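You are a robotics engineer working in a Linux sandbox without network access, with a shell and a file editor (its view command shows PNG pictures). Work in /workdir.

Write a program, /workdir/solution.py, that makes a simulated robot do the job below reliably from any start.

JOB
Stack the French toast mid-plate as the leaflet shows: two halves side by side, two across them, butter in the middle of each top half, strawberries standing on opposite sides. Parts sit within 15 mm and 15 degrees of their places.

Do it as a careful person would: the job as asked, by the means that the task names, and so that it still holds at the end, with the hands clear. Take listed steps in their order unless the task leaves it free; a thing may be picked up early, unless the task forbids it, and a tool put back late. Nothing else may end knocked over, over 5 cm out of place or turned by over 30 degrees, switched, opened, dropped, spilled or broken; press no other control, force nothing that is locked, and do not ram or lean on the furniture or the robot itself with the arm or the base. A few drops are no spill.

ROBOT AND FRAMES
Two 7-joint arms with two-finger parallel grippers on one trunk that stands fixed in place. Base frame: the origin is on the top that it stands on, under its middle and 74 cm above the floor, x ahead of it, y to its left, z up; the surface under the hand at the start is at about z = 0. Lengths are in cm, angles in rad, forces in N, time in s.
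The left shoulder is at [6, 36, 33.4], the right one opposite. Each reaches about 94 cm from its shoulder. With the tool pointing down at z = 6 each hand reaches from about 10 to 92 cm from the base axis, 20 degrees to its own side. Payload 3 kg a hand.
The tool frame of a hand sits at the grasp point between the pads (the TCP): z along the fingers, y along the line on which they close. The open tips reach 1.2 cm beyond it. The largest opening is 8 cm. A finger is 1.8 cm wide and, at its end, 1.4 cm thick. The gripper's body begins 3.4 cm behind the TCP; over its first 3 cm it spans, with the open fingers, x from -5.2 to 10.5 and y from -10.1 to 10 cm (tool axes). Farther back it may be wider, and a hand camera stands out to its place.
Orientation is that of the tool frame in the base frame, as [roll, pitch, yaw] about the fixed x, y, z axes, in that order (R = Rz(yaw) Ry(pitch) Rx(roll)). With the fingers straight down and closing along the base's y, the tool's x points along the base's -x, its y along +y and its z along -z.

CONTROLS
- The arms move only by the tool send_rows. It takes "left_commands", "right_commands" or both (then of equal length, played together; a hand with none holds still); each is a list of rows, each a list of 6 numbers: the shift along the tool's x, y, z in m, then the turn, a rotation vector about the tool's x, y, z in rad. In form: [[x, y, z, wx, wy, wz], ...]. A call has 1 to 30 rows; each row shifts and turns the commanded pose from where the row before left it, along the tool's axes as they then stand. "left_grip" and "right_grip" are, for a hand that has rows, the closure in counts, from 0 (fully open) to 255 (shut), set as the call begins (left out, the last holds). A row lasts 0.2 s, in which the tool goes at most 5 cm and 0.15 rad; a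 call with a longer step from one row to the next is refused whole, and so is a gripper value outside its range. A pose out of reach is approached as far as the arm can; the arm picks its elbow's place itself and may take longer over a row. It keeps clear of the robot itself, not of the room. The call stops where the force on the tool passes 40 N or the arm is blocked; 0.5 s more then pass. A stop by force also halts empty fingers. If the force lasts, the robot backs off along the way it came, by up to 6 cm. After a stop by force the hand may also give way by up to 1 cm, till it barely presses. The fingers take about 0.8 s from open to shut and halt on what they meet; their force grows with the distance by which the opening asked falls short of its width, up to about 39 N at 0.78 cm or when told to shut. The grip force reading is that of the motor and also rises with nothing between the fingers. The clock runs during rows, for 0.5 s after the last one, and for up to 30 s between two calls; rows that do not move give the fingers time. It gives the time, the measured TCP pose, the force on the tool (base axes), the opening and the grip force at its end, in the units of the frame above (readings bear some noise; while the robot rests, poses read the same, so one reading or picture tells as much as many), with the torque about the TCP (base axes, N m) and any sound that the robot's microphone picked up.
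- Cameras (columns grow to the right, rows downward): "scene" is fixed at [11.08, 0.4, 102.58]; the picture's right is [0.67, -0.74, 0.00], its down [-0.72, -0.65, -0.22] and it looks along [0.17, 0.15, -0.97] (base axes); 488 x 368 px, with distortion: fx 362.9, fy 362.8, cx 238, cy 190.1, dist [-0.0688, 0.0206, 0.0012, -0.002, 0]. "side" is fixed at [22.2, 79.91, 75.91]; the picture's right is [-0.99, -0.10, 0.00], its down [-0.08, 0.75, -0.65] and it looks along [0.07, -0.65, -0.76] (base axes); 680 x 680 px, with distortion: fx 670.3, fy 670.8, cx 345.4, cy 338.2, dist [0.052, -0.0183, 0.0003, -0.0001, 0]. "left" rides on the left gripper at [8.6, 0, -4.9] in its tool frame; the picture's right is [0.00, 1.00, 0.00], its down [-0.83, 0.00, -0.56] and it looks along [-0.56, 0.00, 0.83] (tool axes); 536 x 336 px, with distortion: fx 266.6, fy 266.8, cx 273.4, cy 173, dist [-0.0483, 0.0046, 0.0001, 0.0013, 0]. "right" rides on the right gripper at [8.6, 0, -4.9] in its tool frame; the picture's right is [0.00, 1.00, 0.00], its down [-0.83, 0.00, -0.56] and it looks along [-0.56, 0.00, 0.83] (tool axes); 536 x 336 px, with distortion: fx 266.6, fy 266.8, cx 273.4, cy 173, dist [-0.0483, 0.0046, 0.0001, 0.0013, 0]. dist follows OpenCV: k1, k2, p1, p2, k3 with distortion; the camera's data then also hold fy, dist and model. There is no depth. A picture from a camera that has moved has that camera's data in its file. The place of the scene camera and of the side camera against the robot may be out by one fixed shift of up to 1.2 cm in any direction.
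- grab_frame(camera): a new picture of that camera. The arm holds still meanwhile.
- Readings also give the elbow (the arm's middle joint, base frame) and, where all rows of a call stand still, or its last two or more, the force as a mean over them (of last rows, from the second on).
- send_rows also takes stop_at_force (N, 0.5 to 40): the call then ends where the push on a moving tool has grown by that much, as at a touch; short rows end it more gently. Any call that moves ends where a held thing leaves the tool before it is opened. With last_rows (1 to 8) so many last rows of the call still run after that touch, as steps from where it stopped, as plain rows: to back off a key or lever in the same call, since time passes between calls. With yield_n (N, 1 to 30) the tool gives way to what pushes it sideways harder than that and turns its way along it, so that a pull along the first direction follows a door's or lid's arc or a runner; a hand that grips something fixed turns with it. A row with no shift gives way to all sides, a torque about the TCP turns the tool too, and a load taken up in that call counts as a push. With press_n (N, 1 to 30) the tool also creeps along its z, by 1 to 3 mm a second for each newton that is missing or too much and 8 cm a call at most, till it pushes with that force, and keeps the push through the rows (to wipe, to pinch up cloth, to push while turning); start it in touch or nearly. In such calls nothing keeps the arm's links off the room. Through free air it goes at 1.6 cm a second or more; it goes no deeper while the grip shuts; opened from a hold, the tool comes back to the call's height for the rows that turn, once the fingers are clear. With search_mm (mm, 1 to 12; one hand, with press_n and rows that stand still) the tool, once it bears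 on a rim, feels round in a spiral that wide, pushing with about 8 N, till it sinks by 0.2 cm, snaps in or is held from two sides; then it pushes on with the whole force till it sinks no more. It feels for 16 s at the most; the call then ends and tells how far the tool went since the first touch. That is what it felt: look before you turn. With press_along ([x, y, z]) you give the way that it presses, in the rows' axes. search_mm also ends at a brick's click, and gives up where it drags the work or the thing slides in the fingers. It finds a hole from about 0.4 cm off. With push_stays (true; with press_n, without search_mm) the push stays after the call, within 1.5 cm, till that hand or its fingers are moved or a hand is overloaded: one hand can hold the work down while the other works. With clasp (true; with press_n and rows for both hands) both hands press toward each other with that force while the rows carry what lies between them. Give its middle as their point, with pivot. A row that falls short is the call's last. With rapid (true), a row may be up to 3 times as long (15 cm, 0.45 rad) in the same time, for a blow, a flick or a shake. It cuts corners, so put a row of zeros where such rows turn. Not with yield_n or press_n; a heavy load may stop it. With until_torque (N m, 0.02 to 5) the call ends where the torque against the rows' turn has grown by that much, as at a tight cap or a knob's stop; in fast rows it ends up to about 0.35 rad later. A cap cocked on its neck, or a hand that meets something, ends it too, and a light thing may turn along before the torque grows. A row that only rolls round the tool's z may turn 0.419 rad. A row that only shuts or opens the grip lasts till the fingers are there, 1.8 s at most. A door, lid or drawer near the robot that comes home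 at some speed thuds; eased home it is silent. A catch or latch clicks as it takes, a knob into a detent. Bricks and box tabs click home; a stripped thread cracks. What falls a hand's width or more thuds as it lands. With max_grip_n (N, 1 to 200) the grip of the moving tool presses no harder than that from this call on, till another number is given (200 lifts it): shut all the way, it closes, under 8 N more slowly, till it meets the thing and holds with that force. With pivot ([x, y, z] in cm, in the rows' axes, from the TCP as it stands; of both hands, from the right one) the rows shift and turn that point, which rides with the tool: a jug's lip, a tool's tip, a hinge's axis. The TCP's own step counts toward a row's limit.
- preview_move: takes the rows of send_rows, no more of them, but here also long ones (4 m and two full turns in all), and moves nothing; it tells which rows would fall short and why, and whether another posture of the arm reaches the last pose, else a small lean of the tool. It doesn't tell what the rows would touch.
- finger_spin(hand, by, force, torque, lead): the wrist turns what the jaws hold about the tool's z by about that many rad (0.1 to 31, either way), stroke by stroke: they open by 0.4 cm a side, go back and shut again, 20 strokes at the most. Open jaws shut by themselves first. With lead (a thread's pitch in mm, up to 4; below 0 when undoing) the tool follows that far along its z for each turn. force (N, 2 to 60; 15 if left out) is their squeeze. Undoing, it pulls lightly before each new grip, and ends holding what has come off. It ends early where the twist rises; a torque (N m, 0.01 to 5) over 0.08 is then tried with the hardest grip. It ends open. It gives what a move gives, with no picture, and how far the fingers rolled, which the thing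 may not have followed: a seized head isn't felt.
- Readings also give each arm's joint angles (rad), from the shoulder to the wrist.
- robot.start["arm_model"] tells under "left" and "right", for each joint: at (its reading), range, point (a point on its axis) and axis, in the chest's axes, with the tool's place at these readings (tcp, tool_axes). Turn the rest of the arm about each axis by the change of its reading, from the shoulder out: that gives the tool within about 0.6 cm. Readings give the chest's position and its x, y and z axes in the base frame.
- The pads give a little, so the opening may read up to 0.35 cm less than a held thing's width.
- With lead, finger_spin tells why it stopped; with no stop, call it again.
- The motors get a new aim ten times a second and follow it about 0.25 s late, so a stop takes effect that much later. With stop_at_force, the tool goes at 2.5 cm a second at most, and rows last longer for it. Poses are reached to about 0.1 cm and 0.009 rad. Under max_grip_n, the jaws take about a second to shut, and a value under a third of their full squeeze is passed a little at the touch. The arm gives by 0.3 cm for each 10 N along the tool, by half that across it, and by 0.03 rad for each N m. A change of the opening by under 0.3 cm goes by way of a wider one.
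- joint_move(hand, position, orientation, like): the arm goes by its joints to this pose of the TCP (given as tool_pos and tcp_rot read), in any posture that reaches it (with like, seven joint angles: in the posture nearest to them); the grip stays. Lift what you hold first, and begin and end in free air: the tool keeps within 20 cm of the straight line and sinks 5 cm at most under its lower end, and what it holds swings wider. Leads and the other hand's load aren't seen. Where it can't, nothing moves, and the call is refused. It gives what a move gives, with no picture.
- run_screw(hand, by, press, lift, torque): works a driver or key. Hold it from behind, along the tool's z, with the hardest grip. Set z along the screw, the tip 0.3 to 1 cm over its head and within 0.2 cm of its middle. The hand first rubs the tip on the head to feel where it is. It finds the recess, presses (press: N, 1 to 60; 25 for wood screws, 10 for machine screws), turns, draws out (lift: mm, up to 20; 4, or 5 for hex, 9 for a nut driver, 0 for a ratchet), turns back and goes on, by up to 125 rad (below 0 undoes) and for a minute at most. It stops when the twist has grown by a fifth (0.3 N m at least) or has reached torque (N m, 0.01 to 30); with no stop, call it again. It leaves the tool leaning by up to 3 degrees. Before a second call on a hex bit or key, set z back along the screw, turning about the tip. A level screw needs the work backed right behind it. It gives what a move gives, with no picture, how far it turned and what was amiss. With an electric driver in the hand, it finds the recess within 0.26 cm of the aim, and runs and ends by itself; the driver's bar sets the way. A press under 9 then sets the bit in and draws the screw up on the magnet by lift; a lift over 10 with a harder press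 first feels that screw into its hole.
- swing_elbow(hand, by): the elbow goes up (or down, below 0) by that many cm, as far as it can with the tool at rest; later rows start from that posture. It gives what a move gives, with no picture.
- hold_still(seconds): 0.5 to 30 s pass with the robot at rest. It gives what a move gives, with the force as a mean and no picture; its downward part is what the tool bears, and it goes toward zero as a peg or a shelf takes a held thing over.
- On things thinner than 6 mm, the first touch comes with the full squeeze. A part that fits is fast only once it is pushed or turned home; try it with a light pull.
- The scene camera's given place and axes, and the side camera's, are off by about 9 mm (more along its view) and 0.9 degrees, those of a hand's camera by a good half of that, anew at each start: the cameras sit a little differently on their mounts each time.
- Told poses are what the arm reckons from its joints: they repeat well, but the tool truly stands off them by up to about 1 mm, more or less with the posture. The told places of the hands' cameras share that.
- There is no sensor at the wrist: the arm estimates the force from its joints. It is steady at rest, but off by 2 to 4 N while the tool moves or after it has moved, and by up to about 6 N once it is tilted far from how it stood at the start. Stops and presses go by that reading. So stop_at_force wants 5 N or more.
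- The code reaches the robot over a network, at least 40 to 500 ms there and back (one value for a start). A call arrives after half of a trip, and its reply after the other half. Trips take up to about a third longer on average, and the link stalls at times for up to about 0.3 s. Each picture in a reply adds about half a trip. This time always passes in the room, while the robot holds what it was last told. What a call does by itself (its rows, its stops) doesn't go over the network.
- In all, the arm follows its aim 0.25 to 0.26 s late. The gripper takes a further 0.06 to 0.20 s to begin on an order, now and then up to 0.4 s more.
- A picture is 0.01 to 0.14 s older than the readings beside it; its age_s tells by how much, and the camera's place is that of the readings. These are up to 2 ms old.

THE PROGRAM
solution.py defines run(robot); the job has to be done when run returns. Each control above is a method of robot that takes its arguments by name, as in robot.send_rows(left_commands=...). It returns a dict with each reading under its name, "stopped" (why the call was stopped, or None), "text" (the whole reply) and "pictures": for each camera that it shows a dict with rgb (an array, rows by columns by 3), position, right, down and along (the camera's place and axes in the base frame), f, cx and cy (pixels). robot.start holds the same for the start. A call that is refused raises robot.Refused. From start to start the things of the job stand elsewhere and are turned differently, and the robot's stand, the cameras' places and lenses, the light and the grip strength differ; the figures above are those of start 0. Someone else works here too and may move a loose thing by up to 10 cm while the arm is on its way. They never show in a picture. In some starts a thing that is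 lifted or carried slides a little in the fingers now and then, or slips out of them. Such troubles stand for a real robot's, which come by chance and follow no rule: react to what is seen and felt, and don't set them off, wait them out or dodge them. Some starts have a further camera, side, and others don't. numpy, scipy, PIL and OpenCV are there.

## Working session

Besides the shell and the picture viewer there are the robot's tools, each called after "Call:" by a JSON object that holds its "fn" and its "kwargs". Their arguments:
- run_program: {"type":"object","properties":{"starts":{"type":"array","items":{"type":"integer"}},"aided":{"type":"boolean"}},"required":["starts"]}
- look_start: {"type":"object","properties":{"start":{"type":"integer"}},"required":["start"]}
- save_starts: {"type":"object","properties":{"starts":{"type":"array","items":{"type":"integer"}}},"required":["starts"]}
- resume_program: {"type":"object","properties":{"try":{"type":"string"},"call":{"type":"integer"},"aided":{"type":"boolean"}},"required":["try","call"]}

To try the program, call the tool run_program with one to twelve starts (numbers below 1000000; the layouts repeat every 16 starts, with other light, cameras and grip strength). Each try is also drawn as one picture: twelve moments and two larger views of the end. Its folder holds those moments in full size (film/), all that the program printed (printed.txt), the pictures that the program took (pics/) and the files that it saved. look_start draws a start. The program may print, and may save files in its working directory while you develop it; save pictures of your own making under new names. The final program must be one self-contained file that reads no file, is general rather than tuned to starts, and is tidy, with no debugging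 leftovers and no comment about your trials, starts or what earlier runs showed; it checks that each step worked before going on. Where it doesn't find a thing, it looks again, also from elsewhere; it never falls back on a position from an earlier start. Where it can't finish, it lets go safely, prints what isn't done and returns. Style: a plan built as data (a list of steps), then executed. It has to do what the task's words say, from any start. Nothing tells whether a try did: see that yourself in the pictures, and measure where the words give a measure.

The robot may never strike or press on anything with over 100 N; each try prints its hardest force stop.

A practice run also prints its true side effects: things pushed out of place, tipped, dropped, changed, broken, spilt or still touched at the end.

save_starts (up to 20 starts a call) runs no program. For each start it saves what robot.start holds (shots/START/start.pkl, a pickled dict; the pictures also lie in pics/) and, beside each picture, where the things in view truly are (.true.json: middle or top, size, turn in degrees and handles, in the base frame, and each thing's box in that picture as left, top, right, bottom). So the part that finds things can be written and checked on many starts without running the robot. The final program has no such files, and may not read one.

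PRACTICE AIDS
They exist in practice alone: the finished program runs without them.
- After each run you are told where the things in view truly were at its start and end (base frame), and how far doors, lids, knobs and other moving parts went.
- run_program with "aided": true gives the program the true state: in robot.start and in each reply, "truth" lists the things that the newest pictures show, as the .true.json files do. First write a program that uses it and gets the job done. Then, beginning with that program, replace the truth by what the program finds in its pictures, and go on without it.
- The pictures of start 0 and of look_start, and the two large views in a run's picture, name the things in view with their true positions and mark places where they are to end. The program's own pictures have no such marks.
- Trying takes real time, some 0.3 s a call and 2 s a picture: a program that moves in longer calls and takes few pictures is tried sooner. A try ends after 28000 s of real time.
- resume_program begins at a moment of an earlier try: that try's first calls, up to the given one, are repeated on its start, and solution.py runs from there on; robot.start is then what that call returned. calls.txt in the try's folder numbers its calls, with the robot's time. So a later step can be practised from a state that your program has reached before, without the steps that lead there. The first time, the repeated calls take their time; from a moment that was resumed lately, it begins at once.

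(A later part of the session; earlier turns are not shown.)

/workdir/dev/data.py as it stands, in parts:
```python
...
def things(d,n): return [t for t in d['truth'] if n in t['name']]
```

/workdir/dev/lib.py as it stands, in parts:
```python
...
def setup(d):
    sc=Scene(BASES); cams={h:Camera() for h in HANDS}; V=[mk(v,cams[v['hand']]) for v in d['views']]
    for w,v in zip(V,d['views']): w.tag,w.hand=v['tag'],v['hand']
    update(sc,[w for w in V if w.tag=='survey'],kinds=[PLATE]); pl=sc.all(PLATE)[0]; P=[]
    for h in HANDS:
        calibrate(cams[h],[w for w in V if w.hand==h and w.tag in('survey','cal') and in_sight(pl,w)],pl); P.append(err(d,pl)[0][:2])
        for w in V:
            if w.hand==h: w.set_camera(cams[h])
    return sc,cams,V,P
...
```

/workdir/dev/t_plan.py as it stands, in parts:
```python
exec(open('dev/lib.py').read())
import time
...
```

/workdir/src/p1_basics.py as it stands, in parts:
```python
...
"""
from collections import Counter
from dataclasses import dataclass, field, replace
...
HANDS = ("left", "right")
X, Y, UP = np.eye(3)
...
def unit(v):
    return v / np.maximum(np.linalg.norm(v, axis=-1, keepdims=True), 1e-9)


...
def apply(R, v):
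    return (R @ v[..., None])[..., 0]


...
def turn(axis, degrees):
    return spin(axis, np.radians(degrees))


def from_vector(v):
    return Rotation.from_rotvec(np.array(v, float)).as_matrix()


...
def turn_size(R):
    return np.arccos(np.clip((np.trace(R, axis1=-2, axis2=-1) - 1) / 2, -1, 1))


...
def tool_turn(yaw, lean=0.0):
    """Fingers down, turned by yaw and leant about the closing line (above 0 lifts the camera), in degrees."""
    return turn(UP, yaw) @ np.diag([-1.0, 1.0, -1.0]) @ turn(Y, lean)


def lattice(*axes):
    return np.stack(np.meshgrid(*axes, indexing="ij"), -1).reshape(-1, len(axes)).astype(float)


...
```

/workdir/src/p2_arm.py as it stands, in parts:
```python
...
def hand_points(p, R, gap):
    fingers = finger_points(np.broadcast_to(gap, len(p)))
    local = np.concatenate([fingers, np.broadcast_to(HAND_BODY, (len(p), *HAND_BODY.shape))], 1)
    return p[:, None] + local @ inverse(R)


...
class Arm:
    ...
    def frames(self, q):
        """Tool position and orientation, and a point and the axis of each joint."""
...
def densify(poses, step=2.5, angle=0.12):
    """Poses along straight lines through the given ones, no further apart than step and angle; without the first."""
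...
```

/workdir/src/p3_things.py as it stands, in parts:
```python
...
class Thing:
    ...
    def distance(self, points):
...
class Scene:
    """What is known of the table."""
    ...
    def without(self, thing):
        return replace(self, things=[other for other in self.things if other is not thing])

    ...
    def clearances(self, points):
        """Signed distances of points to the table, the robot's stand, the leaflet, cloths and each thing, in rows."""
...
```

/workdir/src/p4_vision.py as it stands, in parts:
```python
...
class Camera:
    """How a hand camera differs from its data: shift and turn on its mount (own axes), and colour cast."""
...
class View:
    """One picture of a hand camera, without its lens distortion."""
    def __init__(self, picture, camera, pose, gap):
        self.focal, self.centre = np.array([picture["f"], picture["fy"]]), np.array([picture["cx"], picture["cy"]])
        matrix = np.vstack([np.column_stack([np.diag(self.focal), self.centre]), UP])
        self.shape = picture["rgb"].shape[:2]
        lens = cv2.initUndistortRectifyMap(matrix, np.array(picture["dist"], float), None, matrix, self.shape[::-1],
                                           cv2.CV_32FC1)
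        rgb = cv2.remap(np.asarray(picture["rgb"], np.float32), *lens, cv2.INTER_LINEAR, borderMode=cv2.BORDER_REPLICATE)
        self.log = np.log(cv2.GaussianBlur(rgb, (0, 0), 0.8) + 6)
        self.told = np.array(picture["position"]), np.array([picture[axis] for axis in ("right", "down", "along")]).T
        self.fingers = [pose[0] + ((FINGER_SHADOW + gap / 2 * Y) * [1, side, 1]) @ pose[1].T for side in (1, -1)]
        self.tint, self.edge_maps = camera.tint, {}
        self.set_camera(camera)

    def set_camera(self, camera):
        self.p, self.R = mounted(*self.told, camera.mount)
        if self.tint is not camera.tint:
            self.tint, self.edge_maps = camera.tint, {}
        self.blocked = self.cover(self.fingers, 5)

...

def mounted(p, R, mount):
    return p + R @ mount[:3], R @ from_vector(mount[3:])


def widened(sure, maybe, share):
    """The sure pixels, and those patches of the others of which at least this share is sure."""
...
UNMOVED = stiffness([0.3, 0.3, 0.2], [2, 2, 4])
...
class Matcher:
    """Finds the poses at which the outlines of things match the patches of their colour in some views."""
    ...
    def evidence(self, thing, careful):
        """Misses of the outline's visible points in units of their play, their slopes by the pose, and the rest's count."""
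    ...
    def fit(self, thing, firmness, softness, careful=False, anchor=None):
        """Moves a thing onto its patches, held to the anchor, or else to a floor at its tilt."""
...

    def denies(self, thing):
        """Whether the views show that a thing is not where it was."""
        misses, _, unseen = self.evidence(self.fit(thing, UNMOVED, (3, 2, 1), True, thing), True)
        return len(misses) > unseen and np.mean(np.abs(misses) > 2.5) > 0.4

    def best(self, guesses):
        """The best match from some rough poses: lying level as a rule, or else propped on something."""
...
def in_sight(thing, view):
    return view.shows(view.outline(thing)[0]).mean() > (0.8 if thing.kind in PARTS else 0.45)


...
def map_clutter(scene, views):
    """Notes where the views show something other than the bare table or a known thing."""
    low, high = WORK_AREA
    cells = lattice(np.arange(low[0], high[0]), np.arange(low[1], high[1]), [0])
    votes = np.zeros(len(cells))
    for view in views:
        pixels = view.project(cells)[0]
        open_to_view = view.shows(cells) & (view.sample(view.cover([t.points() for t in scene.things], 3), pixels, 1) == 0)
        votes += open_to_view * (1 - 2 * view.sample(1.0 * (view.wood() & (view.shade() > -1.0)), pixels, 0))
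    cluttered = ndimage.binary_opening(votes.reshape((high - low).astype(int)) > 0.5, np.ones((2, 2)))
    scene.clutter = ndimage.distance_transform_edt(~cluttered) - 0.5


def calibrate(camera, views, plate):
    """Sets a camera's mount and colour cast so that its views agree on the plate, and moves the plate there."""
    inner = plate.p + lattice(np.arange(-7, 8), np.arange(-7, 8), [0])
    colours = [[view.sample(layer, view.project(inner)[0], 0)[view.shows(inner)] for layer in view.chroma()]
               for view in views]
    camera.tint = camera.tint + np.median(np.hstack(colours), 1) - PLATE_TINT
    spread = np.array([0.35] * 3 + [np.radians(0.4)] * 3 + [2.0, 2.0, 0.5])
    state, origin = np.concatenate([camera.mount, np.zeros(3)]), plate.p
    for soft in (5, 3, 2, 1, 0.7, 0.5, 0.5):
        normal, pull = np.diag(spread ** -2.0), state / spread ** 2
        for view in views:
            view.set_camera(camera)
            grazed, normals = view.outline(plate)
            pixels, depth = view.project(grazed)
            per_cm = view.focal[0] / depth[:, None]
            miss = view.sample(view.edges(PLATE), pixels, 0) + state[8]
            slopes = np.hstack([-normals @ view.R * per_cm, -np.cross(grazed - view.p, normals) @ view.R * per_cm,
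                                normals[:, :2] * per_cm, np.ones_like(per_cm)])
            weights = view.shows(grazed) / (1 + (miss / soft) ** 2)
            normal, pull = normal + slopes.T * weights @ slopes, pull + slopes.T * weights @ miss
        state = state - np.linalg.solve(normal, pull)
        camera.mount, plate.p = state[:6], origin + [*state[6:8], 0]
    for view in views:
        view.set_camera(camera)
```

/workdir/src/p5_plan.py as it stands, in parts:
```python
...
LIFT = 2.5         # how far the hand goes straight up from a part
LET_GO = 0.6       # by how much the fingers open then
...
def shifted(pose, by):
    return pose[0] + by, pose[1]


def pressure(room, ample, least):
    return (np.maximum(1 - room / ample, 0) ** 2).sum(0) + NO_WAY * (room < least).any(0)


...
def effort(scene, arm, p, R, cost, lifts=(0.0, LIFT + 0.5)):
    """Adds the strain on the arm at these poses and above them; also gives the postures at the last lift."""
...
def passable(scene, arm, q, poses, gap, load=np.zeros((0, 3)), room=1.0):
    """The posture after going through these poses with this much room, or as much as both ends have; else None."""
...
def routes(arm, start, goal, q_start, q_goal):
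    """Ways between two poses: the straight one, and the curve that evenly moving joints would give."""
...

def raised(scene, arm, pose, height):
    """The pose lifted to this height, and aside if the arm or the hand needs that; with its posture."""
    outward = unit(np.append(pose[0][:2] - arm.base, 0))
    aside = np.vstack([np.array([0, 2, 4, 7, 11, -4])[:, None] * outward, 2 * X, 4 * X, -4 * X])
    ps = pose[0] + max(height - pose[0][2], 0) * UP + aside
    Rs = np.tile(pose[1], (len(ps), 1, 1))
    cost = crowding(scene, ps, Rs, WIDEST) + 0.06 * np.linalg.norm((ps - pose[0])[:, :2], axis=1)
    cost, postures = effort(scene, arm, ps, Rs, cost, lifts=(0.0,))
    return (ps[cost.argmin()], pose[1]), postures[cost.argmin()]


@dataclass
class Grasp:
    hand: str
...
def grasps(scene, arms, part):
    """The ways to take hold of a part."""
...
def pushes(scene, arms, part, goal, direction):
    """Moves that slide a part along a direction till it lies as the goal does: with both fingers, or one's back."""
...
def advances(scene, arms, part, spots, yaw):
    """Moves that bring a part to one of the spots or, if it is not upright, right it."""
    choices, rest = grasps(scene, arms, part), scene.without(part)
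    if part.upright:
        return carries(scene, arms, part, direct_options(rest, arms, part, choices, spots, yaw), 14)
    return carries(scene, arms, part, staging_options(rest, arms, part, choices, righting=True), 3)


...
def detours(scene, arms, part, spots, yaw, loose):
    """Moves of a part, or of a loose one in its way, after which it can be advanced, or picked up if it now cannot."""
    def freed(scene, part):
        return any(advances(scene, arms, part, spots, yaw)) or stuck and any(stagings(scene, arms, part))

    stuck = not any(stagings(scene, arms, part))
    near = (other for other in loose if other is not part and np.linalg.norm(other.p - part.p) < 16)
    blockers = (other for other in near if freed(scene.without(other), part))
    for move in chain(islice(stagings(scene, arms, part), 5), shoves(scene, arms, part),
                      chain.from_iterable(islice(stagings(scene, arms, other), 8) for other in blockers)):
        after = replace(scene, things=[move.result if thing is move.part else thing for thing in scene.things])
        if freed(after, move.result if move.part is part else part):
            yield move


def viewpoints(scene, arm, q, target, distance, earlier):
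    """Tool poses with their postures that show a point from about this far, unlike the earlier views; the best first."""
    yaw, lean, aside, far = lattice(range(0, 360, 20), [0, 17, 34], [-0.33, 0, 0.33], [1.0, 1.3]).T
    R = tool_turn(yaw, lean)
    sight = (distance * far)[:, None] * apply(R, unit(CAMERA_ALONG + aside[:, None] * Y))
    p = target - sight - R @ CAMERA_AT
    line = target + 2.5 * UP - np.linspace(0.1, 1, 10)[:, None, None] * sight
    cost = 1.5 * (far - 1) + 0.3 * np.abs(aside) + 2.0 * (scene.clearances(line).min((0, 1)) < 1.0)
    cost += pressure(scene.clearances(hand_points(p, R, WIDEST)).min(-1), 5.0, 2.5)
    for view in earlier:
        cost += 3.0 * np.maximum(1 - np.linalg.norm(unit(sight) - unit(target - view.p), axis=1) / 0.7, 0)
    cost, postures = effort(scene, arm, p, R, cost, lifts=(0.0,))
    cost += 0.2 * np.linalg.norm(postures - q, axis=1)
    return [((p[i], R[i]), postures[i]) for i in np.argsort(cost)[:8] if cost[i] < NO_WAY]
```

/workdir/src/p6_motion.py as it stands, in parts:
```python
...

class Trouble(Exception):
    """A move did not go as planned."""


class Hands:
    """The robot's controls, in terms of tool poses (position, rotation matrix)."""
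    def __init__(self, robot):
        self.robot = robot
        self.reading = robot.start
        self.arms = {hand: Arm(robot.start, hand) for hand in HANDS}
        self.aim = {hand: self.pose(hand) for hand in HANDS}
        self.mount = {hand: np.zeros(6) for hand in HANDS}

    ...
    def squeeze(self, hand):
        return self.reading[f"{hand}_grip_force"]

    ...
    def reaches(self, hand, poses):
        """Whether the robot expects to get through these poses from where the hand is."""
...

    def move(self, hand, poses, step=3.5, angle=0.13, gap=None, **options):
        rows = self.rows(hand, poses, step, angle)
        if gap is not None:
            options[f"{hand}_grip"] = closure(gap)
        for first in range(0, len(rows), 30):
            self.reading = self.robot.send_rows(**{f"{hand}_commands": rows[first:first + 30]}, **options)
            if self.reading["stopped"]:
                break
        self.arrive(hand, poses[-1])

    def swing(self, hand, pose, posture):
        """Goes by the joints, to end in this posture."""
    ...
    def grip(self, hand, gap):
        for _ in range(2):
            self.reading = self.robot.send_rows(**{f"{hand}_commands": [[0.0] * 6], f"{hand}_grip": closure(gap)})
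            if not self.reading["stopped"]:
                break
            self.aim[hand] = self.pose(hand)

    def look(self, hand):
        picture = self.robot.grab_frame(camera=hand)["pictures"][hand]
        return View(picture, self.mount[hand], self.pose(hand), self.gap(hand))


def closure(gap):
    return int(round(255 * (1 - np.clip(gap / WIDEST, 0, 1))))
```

```bash
cd /workdir; python3 - <<'E'
s=open('src/p5_plan.py').read()
s=s.replace('''    near = (other for other in loose if other is not part and np.linalg.norm(other.p - part.p) < 16)
''','''    near = (other for other in loose if other is not part and np.linalg.norm(other.p - [part.p, spots[0]], axis=1).min() < 16)
''')
a=s.index('def viewpoints')
s=s[:a]+'''def viewpoints(scene, arms, joints, target, distance, earlier):
    """Hands, tool poses and postures that show a point from about this far, unlike the earlier views; the best first."""
    yaw, lean, aside, far = lattice(range(0, 360, 20), [0, 17, 34], [-0.33, 0, 0.33], [1.0, 1.3]).T
    R = tool_turn(yaw, lean)
    sight = (distance * far)[:, None] * apply(R, unit(CAMERA_ALONG + aside[:, None] * Y))
    p = target - sight - R @ CAMERA_AT
    line = target + 1.5 * UP - np.linspace(0.1, 1, 10)[:, None, None] * sight
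    cost = 1.5 * (far - 1) + 0.3 * np.abs(aside) + 2.0 * (scene.clearances(line).min((0, 1)) < 1.0)
    cost += pressure(scene.clearances(hand_points(p, R, WIDEST)).min(-1), 5.0, 2.5)
    for view in earlier:
        cost += 3.0 * np.maximum(1 - np.linalg.norm(unit(sight) - unit(target - view.p), axis=1) / 0.7, 0)
    found = []
    for hand in joints:
        costs, postures = effort(scene, arms[hand], p, R, cost, lifts=(0.0,))
        costs += 0.2 * np.linalg.norm(postures - joints[hand], axis=1) + 0.6 * (arms[hand] is not scene.working)
        found += [(costs[i], hand, (p[i], R[i]), postures[i]) for i in np.argsort(costs)[:6] if costs[i] < NO_WAY]
    return [way[1:] for way in sorted(found, key=lambda way: way[0])]


'''
s=s.replace('''def raised(scene, arm, pose, height):
    """The pose lifted to this height, and aside if the arm or the hand needs that; with its posture."""
''','''def raised(scene, arm, pose, height):
    """The pose lifted to this height, and aside if the arm or the hand needs that; with its posture."""
''')
s=s.replace('''@dataclass
class Grasp:''','''def row_ways(scene, arm, start, q, goal, posture, gap):
    """Clear paths for an empty hand that end in about this posture, the lowest first."""
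    for height in (0, 13, 19, 26):
        (up, q_up), (over, q_over) = (raised(scene, arm, pose, height) if pose[0][2] < height else (pose, joints)
                                      for pose, joints in ((start, q), (goal, posture)))
        for way in routes(arm, up, over, q_up, q_over):
            end = passable(scene, arm, q, [start, up, *way, goal], gap, room=2.0)
            if end is not None and np.abs(end - posture).max() < 0.5:
                yield [up, *way, goal]


def swing_ways(scene, arm, start, goal):
    """Poses above the start and the goal, and the latter's posture, between which the joints may move freely."""
    for height in (18, 24, 31, 38):
        (up, q_up), (over, q_over) = (raised(scene, arm, pose, height) for pose in (start, goal))
        ps, Rs, *_ = arm.frames(np.linspace(q_up, q_over, 25))
        if np.delete(scene.clearances(hand_points(ps, Rs, WIDEST)), 1, 0).min() > 5.0:
            yield up, over, q_over


@dataclass
class Grasp:''')
open('src/p5_plan.py','w').write(s)

s=open('src/p6_motion.py').read()
s=s.replace("self.mount = {hand: np.zeros(6) for hand in HANDS}","self.cameras = {hand: Camera() for hand in HANDS}")
s=s.replace('''    def look(self, hand):
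        picture''','''    def pinch(self, hand, width):
        """Closes on a soft part in small steps, till it is just held."""
        gap = width - 0.03
        while gap > width - 0.65:
            self.grip(hand, gap)
            if self.squeeze(hand) > 0.8 * SQUEEZE:
                if self.gap(hand) > width + 0.5:
                    raise Trouble("the fingers met something wider than the part")
                return
            gap -= max((SQUEEZE - self.squeeze(hand)) / GRIP_STIFFNESS, 0.035)
        raise Trouble("the fingers closed on nothing")

    def holding(self, hand):
        return self.squeeze(hand) > 0.3 * SQUEEZE

    def lower(self, hand, pose, step, force):
        """Comes gently to a pose, or as near as it can before it touches; gives the distance left."""
        for _ in range(2):
            try:
                self.move(hand, [pose], step=step, stop_at_force=force)
            except Trouble:
                pass
            left = np.linalg.norm(self.aim[hand][0] - pose[0])
            if left < 0.25:
                break
        return left

    def look(self, hand):
        if self.gap(hand) < WIDEST - 0.5:
            self.grip(hand, WIDEST)
        picture''')
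s=s.replace("View(picture, self.mount[hand],","View(picture, self.cameras[hand],")
s=s.replace('''class Trouble(''','''SQUEEZE = 3.0          # N; well under what dents soft food
GRIP_STIFFNESS = 27.0  # N per cm by which the opening asked falls short of a part's width


class Trouble(''')
s=s.replace("def move(self, hand, poses, step=3.5, angle=0.13, gap=None, **options):","def move(self, hand, poses, step=3.5, angle=0.13, **options):").replace('''        if gap is not None:
            options[f"{hand}_grip"] = closure(gap)
''','')
open('src/p6_motion.py','w').write(s)

s=open('src/p4_vision.py').read()
s=s.replace('''        self.tint, self.edge_maps = camera.tint, {}
        self.set_camera(camera)

    def set_camera(self, camera):
        self.p, self.R = mounted(*self.told, camera.mount)
        if self.tint is not camera.tint:
            self.tint, self.edge_maps = camera.tint, {}
''','''        self.camera, self.tint = camera, None
        self.refresh()

    def refresh(self):
        """Takes over what is now known of the camera."""
        p, R = self.told
        self.p, self.R = p + R @ self.camera.mount[:3], R @ from_vector(self.camera.mount[3:])
        if self.tint is not self.camera.tint:
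            self.tint, self.edge_maps = self.camera.tint, {}
''')
s=s.replace('''def mounted(p, R, mount):
    return p + R @ mount[:3], R @ from_vector(mount[3:])


''','')
s=s.replace('''            view.set_camera(camera)
            grazed''','''            view.refresh()
            grazed''').replace('''    for view in views:
        view.set_camera(camera)
''','')
s=s.replace('''    def denies(self, thing):
        """Whether the views show that a thing is not where it was."""
        misses, _, unseen = self.evidence(self.fit(thing, UNMOVED, (3, 2, 1), True, thing), True)
        return len(misses) > unseen and np.mean(np.abs(misses) > 2.5) > 0.4
''','''    def denies(self, thing):
        """Whether the views show that a thing is not where it was."""
        nearby = self.fit(thing, UNMOVED, (3, 2, 1), True, thing)
        misses, _, unseen = self.evidence(nearby, True)
        return len(misses) > unseen and (np.mean(np.abs(misses) > 2.5) > 0.4 or np.linalg.norm(nearby.p - thing.p) > 0.6)
''')
open('src/p4_vision.py','w').write(s)
s=open('dev/lib.py').read()
s=s.replace("w.set_camera(cams[h])","w.refresh()")
open('dev/lib.py','w').write(s)
E
cat > src/p7_job.py <<'E'
# ---------------------------------------------------------------- skills

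PARKING = {"left": (np.array([32.0, 62, 34]), tool_turn(45)), "right": (np.array([32.0, -62, 34]), tool_turn(-45))}
LOOKOUTS = [("left", 42, 35, 0), ("left", 14, 35, 0), ("right", -18, 35, 0), ("right", -48, 35, 0)]  # hand, y, z, yaw
MORE_LOOKOUTS = [("right", -62, 24, -60), ("right", -36, 22, 90), ("right", -10, 24, 60), ("left", -14, 24, -90),
                 ("left", 10, 24, -60), ("left", 36, 22, -90), ("left", 60, 24, 60)]
FINGER_ROOM = np.array([0.95, 1.4])  # how far outside its place a toast half is set down, to leave room for a finger
GOOD_ENOUGH = (1.2, 12)              # cm and degrees


@dataclass(frozen=True)
class Place:
    """Where a part is to end, from the middle of the plate."""
    name: str
    kind: Kind
    x: float
    y: float
    floor: float
    yaw: float = 0


class Job:
    """What the steps of the plan are made of: getting about, looking, and moving parts."""

    def __init__(self, robot):
        self.hands = Hands(robot)
        self.arms = self.hands.arms
        self.scene = Scene([arm.base for arm in self.arms.values()])
        self.parked = set()
        self.finished = set()    # steps that have been seen to hold
        self.tries = Counter()   # of each step
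        self.misses = Counter()  # of each part
        self.sharp = set()       # things seen from close by since the last move of a part

    # getting about

    def travel(self, hand, goal, posture):
        """Takes an empty hand to a pose and posture, once the other one is out of its way."""
        for other in set(HANDS) - {hand} - self.parked:
            self.park(other)
        self.parked.discard(hand)
        self.scene.working = self.arms[hand]
        self.go(hand, goal, posture)

    def go(self, hand, goal, posture):
        hands, arm = self.hands, self.arms[hand]
        for way in islice(row_ways(self.scene, arm, hands.aim[hand], hands.joints(hand), goal, posture, hands.gap(hand)), 3):
            if hands.reaches(hand, way):
                return hands.move(hand, way)
        for up, over, q_over in swing_ways(self.scene, arm, hands.aim[hand], goal):
            hands.move(hand, [up])
            hands.swing(hand, over, q_over)
            return hands.move(hand, [goal])
        raise Trouble(f"no clear way for the {hand} hand")

    def park(self, hand):
        p, R = PARKING[hand]
        self.go(hand, (p, R), self.arms[hand].postures(p[None], R[None])[0][0])
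        self.parked.add(hand)

    def withdraw(self, hand):
        """Lifts a hand away from whatever it is at."""
        pose = self.hands.aim[hand]
        self.hands.move(hand, [shifted(pose, LIFT * UP)], step=0.8)
        self.hands.move(hand, [raised(self.scene, self.arms[hand], pose, pose[0][2] + 7.5)[0]], step=2.0)

    def recover(self):
        """Lets go and gets the hands off the table after a move has gone wrong."""
        for hand in set(HANDS) - self.parked:
            with suppress(Trouble):
                if self.hands.holding(hand):
                    self.hands.grip(hand, self.hands.gap(hand) + LET_GO)
                if self.hands.aim[hand][0][2] < 9:
                    self.withdraw(hand)

    def clear_hands(self):
        for hand in set(HANDS) - self.parked:
            with suppress(Trouble):
                self.park(hand)

    # looking

    def views_from(self, lookouts):
        for hand, y, z, yaw in lookouts:
            p, R = np.array([32.0, y, z]), tool_turn(yaw, 25)
            with suppress(Trouble):
                self.travel(hand, (p, R), self.arms[hand].postures(p[None], R[None])[0][0])
                yield self.hands.look(hand)

    def views_of(self, target, distance, count, hands=HANDS):
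        """Pictures of a point from different sides."""
        views = []
        for _ in range(count):
            joints = {hand: self.hands.joints(hand) for hand in hands}
            for hand, pose, posture in viewpoints(self.scene, self.arms, joints, target, distance, views):
                with suppress(Trouble):
                    self.travel(hand, pose, posture)
                    views.append(self.hands.look(hand))
                    break
        return views

    def search(self, kind, wanted):
        """Looks over the table from one place after another, till the wanted thing is known."""
        for view in self.views_from(LOOKOUTS + MORE_LOOKOUTS):
            self.observe([view])
            if wanted():
                return
        raise Trouble(f"no {kind.name} in sight")

    def observe(self, views, focus=()):
        """Updates the scene; if the plate has been moved, what lay on it is expected to have gone along."""
        before = {plate: plate.p for plate in self.scene.all(PLATE)}
        update(self.scene, views, focus, GROUND)
        for plate, was in before.items():
            for part in self.scene.all(*PARTS) if np.linalg.norm(plate.p - was) > 0.6 else []:
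                if np.linalg.norm((part.p - was)[:2]) < PLATE.size[0] / 2:
                    part.p, part.views = part.p + plate.p - was, []
        update(self.scene, views, focus, PARTS)

    def inspect(self, part):
        """Looks closely at a part and at what is loose around it."""
        views = self.views_of(part.p, 23 if part.kind is TOAST else 19, 2)
        focus = {part} | {other for other in self.loose() + self.scene.all(BOARD) if other.distance(part.p) < 6}
        self.observe(views, focus)
        self.sharp |= {thing for thing in focus if sum(in_sight(thing, view) for view in views) > 1} | {part}

    # where things stand

    def spot(self, place):
        return self.scene.all(PLATE)[0].p * [1, 1, 0] + [place.x, place.y, place.floor]

    def occupant(self, place, within):
        """The part that is upright at a place, within so many cm and degrees; or None."""
        for part in self.scene.all(place.kind):
            period = place.kind.symmetry
            askew = abs((part.yaw - place.yaw + period / 2) % period - period / 2) if period else 0
            off = part.p - self.spot(place) - place.kind.size[2] / 2 * UP
            if part.upright and abs(off[2]) < 0.6 and np.linalg.norm(off[:2]) < within[0] and askew < within[1]:
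                return part
        return None

    def holds(self, step):
        """Whether a step is done. One that was done before, or was tried often, need not be so exact."""
        if step.place is None:
            return step in self.finished
        lenient = step in self.finished or self.tries[step] >= 3
        return bool(self.occupant(step.place, np.maximum(step.within, GOOD_ENOUGH) if lenient else step.within))

    def loose(self):
        placed = [self.occupant(step.place, np.maximum(step.within, GOOD_ENOUGH)) for step in self.finished
                  if step.act is Job.put and self.holds(step)]
        return [part for part in self.scene.all(*PARTS) if part not in placed]

    # moving parts

    def perform(self, options):
        """Makes the first of these moves that the arm can do, and looks at the outcome."""
        for move in islice(options, 6):
            if move.part not in self.sharp:
                return self.inspect(move.part)
            with suppress(Trouble):
                self.travel(move.hand, move.hover, move.posture)
                if self.hands.reaches(move.hand, [shifted(move.path[0], LIFT * UP), *move.path]):
                    break
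        else:
            raise Trouble("no way to get at the part")
        self.sharp.clear()
        self.finished.discard(PLAN[-1])
        view = self.hands.look(move.hand)
        if Matcher([view], self.scene.without(move.part), move.part.kind).denies(move.part):
            self.observe([view], [move.part])
            raise Trouble(f"the {move.part.kind.name} is not where it was")
        self.hands.grip(move.hand, move.gap)
        self.hands.move(move.hand, [shifted(move.path[0], LIFT * UP)], step=2.0)
        if self.hands.lower(move.hand, move.path[0], 0.3, 7) > 0.35:
            raise Trouble("the fingers met something on the way down")
        if move.width:
            self.carry(move)
        else:
            self.push(move)
        self.withdraw(move.hand)
        self.inspect(move.result)

    def push(self, move):
        self.hands.lower(move.hand, move.path[1], 0.25, 6)
        self.scene.things[self.scene.things.index(move.part)] = move.result
        start, end = move.path
        self.hands.move(move.hand, [shifted(self.hands.aim[move.hand], 0.5 * unit(start[0] - end[0]))], step=0.5)

    def carry(self, move):
        """Takes a part along its path and lets go; where the way is blocked, it goes back to where it lay."""
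        hands, hand = self.hands, move.hand
        hands.pinch(hand, move.width)
        self.scene.things.remove(move.part)
        try:
            self.deliver(hand, move.path[1:])
            self.scene.things.append(move.result)
        except Trouble:
            if hands.holding(hand):
                ps, Rs = densify(move.path)
                reached = np.argmin(np.linalg.norm(ps - hands.aim[hand][0], axis=1) + 9 * turn_size(Rs @ hands.aim[hand][1].T))
                self.deliver(hand, [*zip(ps[:reached][::-1], Rs[:reached][::-1]), move.path[0]])
                self.scene.things.append(move.part)
            else:
                lost = hands.aim[hand][0]
                self.withdraw(hand)
                self.observe(self.views_of(lost * [1, 1, 0] + 2 * UP, 30, 2))
            raise

    def deliver(self, hand, path):
        hands = self.hands
        hands.move(hand, [*path[:-1], shifted(path[-1], 1.3 * UP)], step=2.2, angle=0.11)
        if not hands.holding(hand):
            raise Trouble("the part slipped out of the fingers")
        if hands.lower(hand, path[-1], 0.15, 5.5) > 1.1:
            raise Trouble("something is under the part")
        hands.grip(hand, hands.gap(hand) + LET_GO)

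    # the steps

    def look_around(self, _):
        """Finds the things, and checks both hand cameras on the plate."""
        hands, scene = self.hands, self.scene
        for hand in HANDS:
            p, R = hands.aim[hand]
            hands.move(hand, [(np.array([min(p[0], 40), p[1], max(p[2], 34)]), R)])
        survey = list(self.views_from(LOOKOUTS))
        update(scene, survey, kinds=[PLATE, PAN])
        if not scene.all(PLATE):
            self.search(PLATE, lambda: scene.all(PLATE))
        plate = scene.all(PLATE)[0]
        for hand in reversed(HANDS):
            views = self.views_of(plate.p, 30, 3, [hand]) + [view for view in survey if view.camera is hands.cameras[hand]]
            calibrate(hands.cameras[hand], [view for view in views if in_sight(plate, view)], plate)
            for view in views:
                view.refresh()
        update(scene, survey, scene.all(PAN))
        map_clutter(scene, survey)
        self.finished.add(PLAN[0])

    def put(self, place):
        """One move toward having a part at this place: to the place itself if that can be done."""
        def free():
            return [part for part in self.loose() if part.kind is place.kind]

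        def bother(part):
            away = np.linalg.norm(part.p - spot)
            grasp_cost = min([grasp.cost for grasp in grasps(self.scene, self.arms, part)] + [8])
            return grasp_cost + 2 * (not part.upright) + 0.02 * away - 4 * (away < 11) + 1.5 * self.misses[part]

        if not free():
            self.search(place.kind, free)
        spot = self.spot(place)
        part = min(free(), key=bother)
        if part not in self.sharp:
            self.inspect(part)
            if part not in free():
                return
        outward = unit(np.array([place.x, place.y, 0.0]))
        spots = self.spot(place) + (FINGER_ROOM if place.kind is TOAST else np.zeros(1))[:, None] * outward
        self.misses[part] += 1
        self.perform(chain(advances(self.scene, self.arms, part, spots, place.yaw),
                           detours(self.scene, self.arms, part, spots, place.yaw, self.loose())))

    def close_up(self, place):
        """Pushes a toast half the rest of the way to its place."""
        part = self.occupant(place, SET_OUT)
        if part not in self.sharp:
            self.inspect(part)
            if part is not self.occupant(place, SET_OUT):
                return
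        R, way = turn(UP, place.yaw), self.spot(place) - part.p
        sides = sorted((sign * R[:, axis] for axis in (0, 1) for sign in (1, -1)), key=lambda side: -side @ way)
        self.perform(chain.from_iterable(
            pushes(self.scene, self.arms, part, Thing(TOAST, part.p + max(side @ way, 0) * side, R), side)
            for side in sides if side @ way > -0.2))

    def check(self, _):
        """Looks at the whole plate once more."""
        plate = self.scene.all(PLATE)[0]
        self.observe(self.views_of(plate.p + 2 * UP, 29, 2), [plate, *self.scene.all(BUTTER, BERRY)])
        self.finished.add(PLAN[-1])


# ---------------------------------------------------------------- the plan

@dataclass(frozen=True)
class Step:
    title: str
    act: Callable
    place: Place = None
    within: tuple = None  # cm and degrees off its place within which the part counts as there
    limit: int = 9        # of tries


NEAR_HALF = Place("near bottom half", TOAST, -2.7, 0, 0.5, yaw=90)
FAR_HALF = Place("far bottom half", TOAST, 2.7, 0, 0.5, yaw=90)
RIGHT_HALF = Place("right top half", TOAST, 0, -2.7, 2.7)
LEFT_HALF = Place("left top half", TOAST, 0, 2.7, 2.7)
RIGHT_BUTTER = Place("right butter", BUTTER, 0, -2.7, 4.9)
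LEFT_BUTTER = Place("left butter", BUTTER, 0, 2.7, 4.9)
RIGHT_BERRY = Place("right strawberry", BERRY, 0, -7.8, 0.5)
LEFT_BERRY = Place("left strawberry", BERRY, 0, 7.8, 0.5)
SET_OUT, PUSHED_HOME, SET_DOWN_WELL = (2.3, 20), (0.5, 5), (0.9, 9)

PLAN = [
    Step("look over the table", Job.look_around, limit=3),
    Step("set down the near bottom half", Job.put, NEAR_HALF, SET_OUT),
    Step("set down the far bottom half", Job.put, FAR_HALF, SET_OUT),
    Step("push the near bottom half home", Job.close_up, NEAR_HALF, PUSHED_HOME),
    Step("push the far bottom half home", Job.close_up, FAR_HALF, PUSHED_HOME),
    Step("set down the right top half", Job.put, RIGHT_HALF, SET_OUT),
    Step("set down the left top half", Job.put, LEFT_HALF, SET_OUT),
    Step("push the right top half home", Job.close_up, RIGHT_HALF, PUSHED_HOME),
    Step("push the left top half home", Job.close_up, LEFT_HALF, PUSHED_HOME),
    Step("lay butter on the right top half", Job.put, RIGHT_BUTTER, SET_DOWN_WELL, limit=14),
    Step("lay butter on the left top half", Job.put, LEFT_BUTTER, SET_DOWN_WELL, limit=14),
    Step("stand a strawberry on the right", Job.put, RIGHT_BERRY, SET_DOWN_WELL, limit=14),
    Step("stand a strawberry on the left", Job.put, LEFT_BERRY, SET_DOWN_WELL, limit=14),
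    Step("check the finished plate", Job.check, limit=5),
]


def next_step(job):
    """The first step that does not hold; those before it are noted as finished."""
    for step in PLAN:
        if not job.holds(step):
            return step
        job.finished.add(step)
    return None


def run(robot):
    job = Job(robot)
    while (step := next_step(job)) and job.tries[step] < step.limit:
        job.tries[step] += 1
        try:
            step.act(job, step.place)
        except Trouble as trouble:
            print(f"Could not {step.title}: {trouble}")
            job.recover()
    job.clear_hands()
    if step:
        print("Not done: " + "; ".join(later.title for later in PLAN[PLAN.index(step):]))
E
sed -i 's/^from collections import Counter/from collections import Counter\nfrom collections.abc import Callable\nfrom contextlib import suppress/' src/p1_basics.py
cat > dev/debug.py <<'E'


# ======== development logging
import pickle as _pk, time as _tm, traceback as _tb
np.set_printoptions(precision=2, suppress=True, linewidth=220)
def _log(*a): open('log.txt', 'a').write(' '.join(map(str, a)).replace('np.float64','') + '\n')
_print = print
def print(*a): _log('PRINT', *a); _print(*[str(x)[:150] for x in a])
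_D = dict(views=[], obs=[], truth=[], n=0, job=None)
_NM = {PLATE: 'plate', PAN: 'skillet', BOARD: 'board', TOAST: 'toast', BUTTER: 'butter', BERRY: 'straw'}
def _yl(R): return f'y{(np.degrees(np.arctan2(R[1,1],R[0,1]))+90)%360-180:.0f} l{np.degrees(np.arcsin(R[2,0])):.0f}'
def _th(t):
    s = f'{t.kind.name[:6]} {t.p} yaw {t.yaw:.0f} tilt {t.tilt:.0f} d {t.doubt:.2f}'
    ts = [g for g in _D['truth'] if _NM[t.kind] in g['name']]
    if ts and t.kind is not PAN:
        g = min(ts, key=lambda g: np.linalg.norm(g['centre'] - t.p)); sy = t.kind.symmetry
        s += f"  ERR {t.p - g['centre']} dyaw {((t.yaw - g['yaw'] + sy / 2) % sy - sy / 2) if sy else 0:.0f} ttilt {g['tilt']:.0f}"
    return s
class _R:
    def __init__(s, r): s.r = r; s.start = r.start; s.Refused = r.Refused
    def __getattr__(s, name):
        def f(**k):
            _D['n'] += 1
            try: r = getattr(s.r, name)(**k)
            except s.Refused as e: _log('   #', _D['n'], name, 'REFUSED', e); raise
            if name == 'grab_frame':
                _D['pic'] = r['pictures'][k['camera']]; _D['truth'] = _D['truth'][-0:] if 'truth' not in r else [g for g in _D['truth'] if g.get('n', 0) > _D['n'] - 8 and not any(h['name'] == g['name'] and np.linalg.norm(np.subtract(h['centre'], g['centre'])) < 2.2 for h in r['truth'])] + [dict(g, n=_D['n']) for g in r['truth']]
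            elif name == 'preview_move':
                if 'fall short' in r['text']: _log('   #', _D['n'], 'preview', r['text'][:200].replace('\n', ' '))
            else:
                h = k.get('hand') or ('left' if 'left_commands' in k else 'right'); R = Rotation.from_euler('xyz', r[h + '_tcp_rot']).as_matrix()
                _log('   #', _D['n'], f"t{r['clock']:.0f}", name[:5], h[0], len(k.get(h + '_commands', [])), {a: b for a, b in k.items() if a.endswith('grip') or a.startswith('stop')} or '', np.array(r[h + '_tool_pos']), _yl(R), 'F', np.array(r[h + '_force']), 'gap', r[h + '_finger_gap'], 'sq', r[h + '_grip_force'], 'STOP ' + r['stopped'] if r['stopped'] else '', *[l for l in r['text'].split('\n') if 'sound' in l or 'heard' in l])
            return r
        return f
def _wrap(cls, name, before=None, after=None):
    f = getattr(cls, name)
    def g(self, *a, **k):
        st = before(self, *a, **k) if before else None
        r = f(self, *a, **k)
        if after: after(self, st, r, *a, **k)
        return r
    setattr(cls, name, g)
def _look(self, st, v, hand):
    v.n = len(_D['views']); _D['views'].append(dict(hand=hand, pic=_D['pic'], pose=self.pose(hand), gap=self.gap(hand), truth=list(_D['truth']), call=_D['n'])); _log('   view', v.n, hand, 'call', _D['n'])
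_wrap(Hands, 'look', None, _look)
def _snap(sc): return [(t.kind.name, t.p.copy(), t.R.copy(), [v.n for v in t.views]) for t in sc.things]
_update = update
def update(scene, views, focus=(), kinds=GROUND + PARTS):
    was = {t: (t.p.copy(), t.R.copy()) for t in scene.things}; t0 = _tm.process_time()
    _D['obs'].append(dict(things=_snap(scene), views=[v.n for v in views], focus=[i for i, t in enumerate(scene.things) if t in focus], kinds=[k.name for k in kinds]))
    _update(scene, views, focus, kinds); _D['obs'][-1]['after'] = _snap(scene)
    for t in scene.things:
        if t not in was or t in focus and t.kind in kinds or np.abs(was[t][0] - t.p).max() > 1e-6: _log('  obs', len(_D['obs']) - 1, 'NEW' if t not in was else 'fit' if t in focus else 'DENIED', _th(t), '' if t not in was else f'moved {np.linalg.norm(was[t][0] - t.p):.2f}')
    for t in was:
        if t not in scene.things: _log('  obs', len(_D['obs']) - 1, 'GONE', _th(t))
_denies = Matcher.denies
def _den(self, thing):
    r = _denies(self, thing)
    if len(self.views) == 1 and self.views[0].n == len(_D['views']) - 1 and _tb.extract_stack()[-2].name == 'perform':
        t = self.fit(thing, UNMOVED, (3, 2, 1), True, thing); m, _, u = self.evidence(t, True)
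        _log('  hover', r, 'seen', len(m), 'unseen', u, 'bad', (np.abs(m) > 2.5).sum(), 'shift', t.p - thing.p, _th(thing))
        _D['obs'].append(dict(things=_snap(_D['job'].scene), views=[self.views[0].n], focus=[_D['job'].scene.things.index(thing)], kinds=[]))
    return r
Matcher.denies = _den
for _n in ('carry', 'push'):
    _wrap(Job, _n, lambda s, m, n=_n: _log(' ', n.upper(), m.hand, m.part.kind.name, m.part.p, _yl(m.path[0][1]), f'gap {m.gap:.1f}/{m.width or 0:.2f}', '->', m.result.p, _yl(m.path[-1][1]), 'tcp', m.path[0][0], m.path[-1][0]))
_next = next_step
def next_step(job):
    _D['job'] = job; s = _next(job); _log('STEP', s and s.title, job.tries[s], f'cpu {_tm.process_time():.0f} wall {_tm.time() - _D["t0"]:.0f}'); return s
_init = Trouble.__init__
def _ti(self, *a): _init(self, *a); _log('  TROUBLE', *a)
Trouble.__init__ = _ti
_run = run
def run(robot):
    _D['t0'] = _tm.time()
    try: _run(_R(robot))
    except BaseException: _log(_tb.format_exc()); raise
    finally:
        j = _D['job']
        for t in j.scene.things: _log('END', _th(t))
        _log('END cpu', round(_tm.process_time()), 'wall', round(_tm.time() - _D['t0']), 'calls', _D['n'], 'pics', len(_D['views']))
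        _pk.dump(dict(views=_D['views'], obs=_D['obs'], cams={h: (c.mount, c.tint) for h, c in j.hands.cameras.items()}, clutter=j.scene.clutter), open('run.pkl', 'wb'))
E
cat > build.sh <<'E'
#!/bin/bash
cd /workdir
python3 - "$@" <<'P'
import glob,sys
s='\n\n\n'.join(open(f).read().strip('\n') for f in sorted(glob.glob('src/p[1-7]_*.py')))+'\n'
for extra in sys.argv[1:]: s+=open(f'dev/{extra}.py').read()
compile(s,'solution.py','exec'); open('solution.py','w').write(s); print(len(s.split('\n')),'lines')
P
E
chmod +x build.sh; ./build.sh debug; python3 -c "import solution"; python3 -m pyflakes solution.py 2>&1 | head
```

```text
1664 lines
python3.13: No module named pyflakes
```

Call:
{"fn": "run_program", "kwargs": {"starts": [2], "aided": true}}

```text
start 2: the program ran to its end; ended at 222 s after 104 calls; force stops 0; side effects: none; picture: runs/011_start2/film.png
truly, at the start (base frame, cm): breakfast plate middle [32.6, 14.4, 1.1], turned -93.0 degrees; french toast half middle [36.5, 50.7, 1.6], turned -133.0 degrees; french toast half middle [34.3, 37.1, 1.6], turned -134.0 degrees; butter piece middle [15.2, 9.8, 0.8], turned 113.0 degrees; hulled strawberry middle [18.9, -24.7, 1.8], turned 88.0 degrees; french toast half middle [28.6, 42.8, 1.6], turned -136.0 degrees; french toast half middle [42.2, 45.0, 1.6], turned -137.0 degrees; butter piece middle [13.6, -9.0, 0.8], turned 129.0 degrees; hulled strawberry middle [20.3, -17.4, 3.0], turned 176.0 degrees; serving leaflet middle [63.0, 26.7, 13.3], turned -89.0 degrees; large skillet middle [41.3, 49.9, 3.6], turned -135.0 degrees; orange napkin middle [52.0, -8.6, 0.7], its own corners [[38.8, -12.5, 0.1], [64.5, -13.5, 0.1], [65.1, -0.2, 0.1], [38.9, -2.7, 0.1]], 46%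 lying open; garnish board middle [26.5, -15.8, 0.6], turned -16.0 degrees
truly, at the end (base frame, cm): breakfast plate middle [32.6, 14.4, 1.1], turned -93.0 degrees; french toast half middle [36.5, 50.7, 1.6], turned -133.0 degrees; french toast half middle [28.2, 14.8, 1.6], turned -89.0 degrees; butter piece middle [15.2, 9.8, 0.8], turned 113.0 degrees; hulled strawberry middle [18.9, -24.7, 1.8], turned 88.0 degrees; french toast half middle [28.6, 42.8, 1.6], turned -136.0 degrees; french toast half middle [42.2, 45.0, 1.6], turned -137.0 degrees; butter piece middle [13.6, -9.0, 0.8], turned 129.0 degrees; hulled strawberry middle [20.3, -17.4, 3.0], turned 176.0 degrees; large skillet middle [41.3, 49.9, 3.6], turned -135.0 degrees; serving leaflet middle [63.0, 26.7, 13.3], turned -89.0 degrees
Could not set down the near bottom half: no way to get at the part
Could not set down the near bottom half: no way to get at the part
Could not set down the near bottom half: the part slipped out of the fingers
Could not set down the far bottom half: no way to get at the part
Could not set down the far bottom half: no way to get at the part
Could not set down the far bottom half: no way to get at the part
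Could not set down the far bottom half: no way to get at the part
Could not set down the far bottom half: no way to get at the part
Could not set down the far bottom half: no way to get at the part
Could not set down the far bottom half: no way to get at the part
Could not set down the far bottom half: no way to get at the part
Could not set down the far bottom half: no way to get at the part
Not done: set down the far bottom half; push the near bottom half home; push the far bottom half home; set down the right top half; set down the left
```

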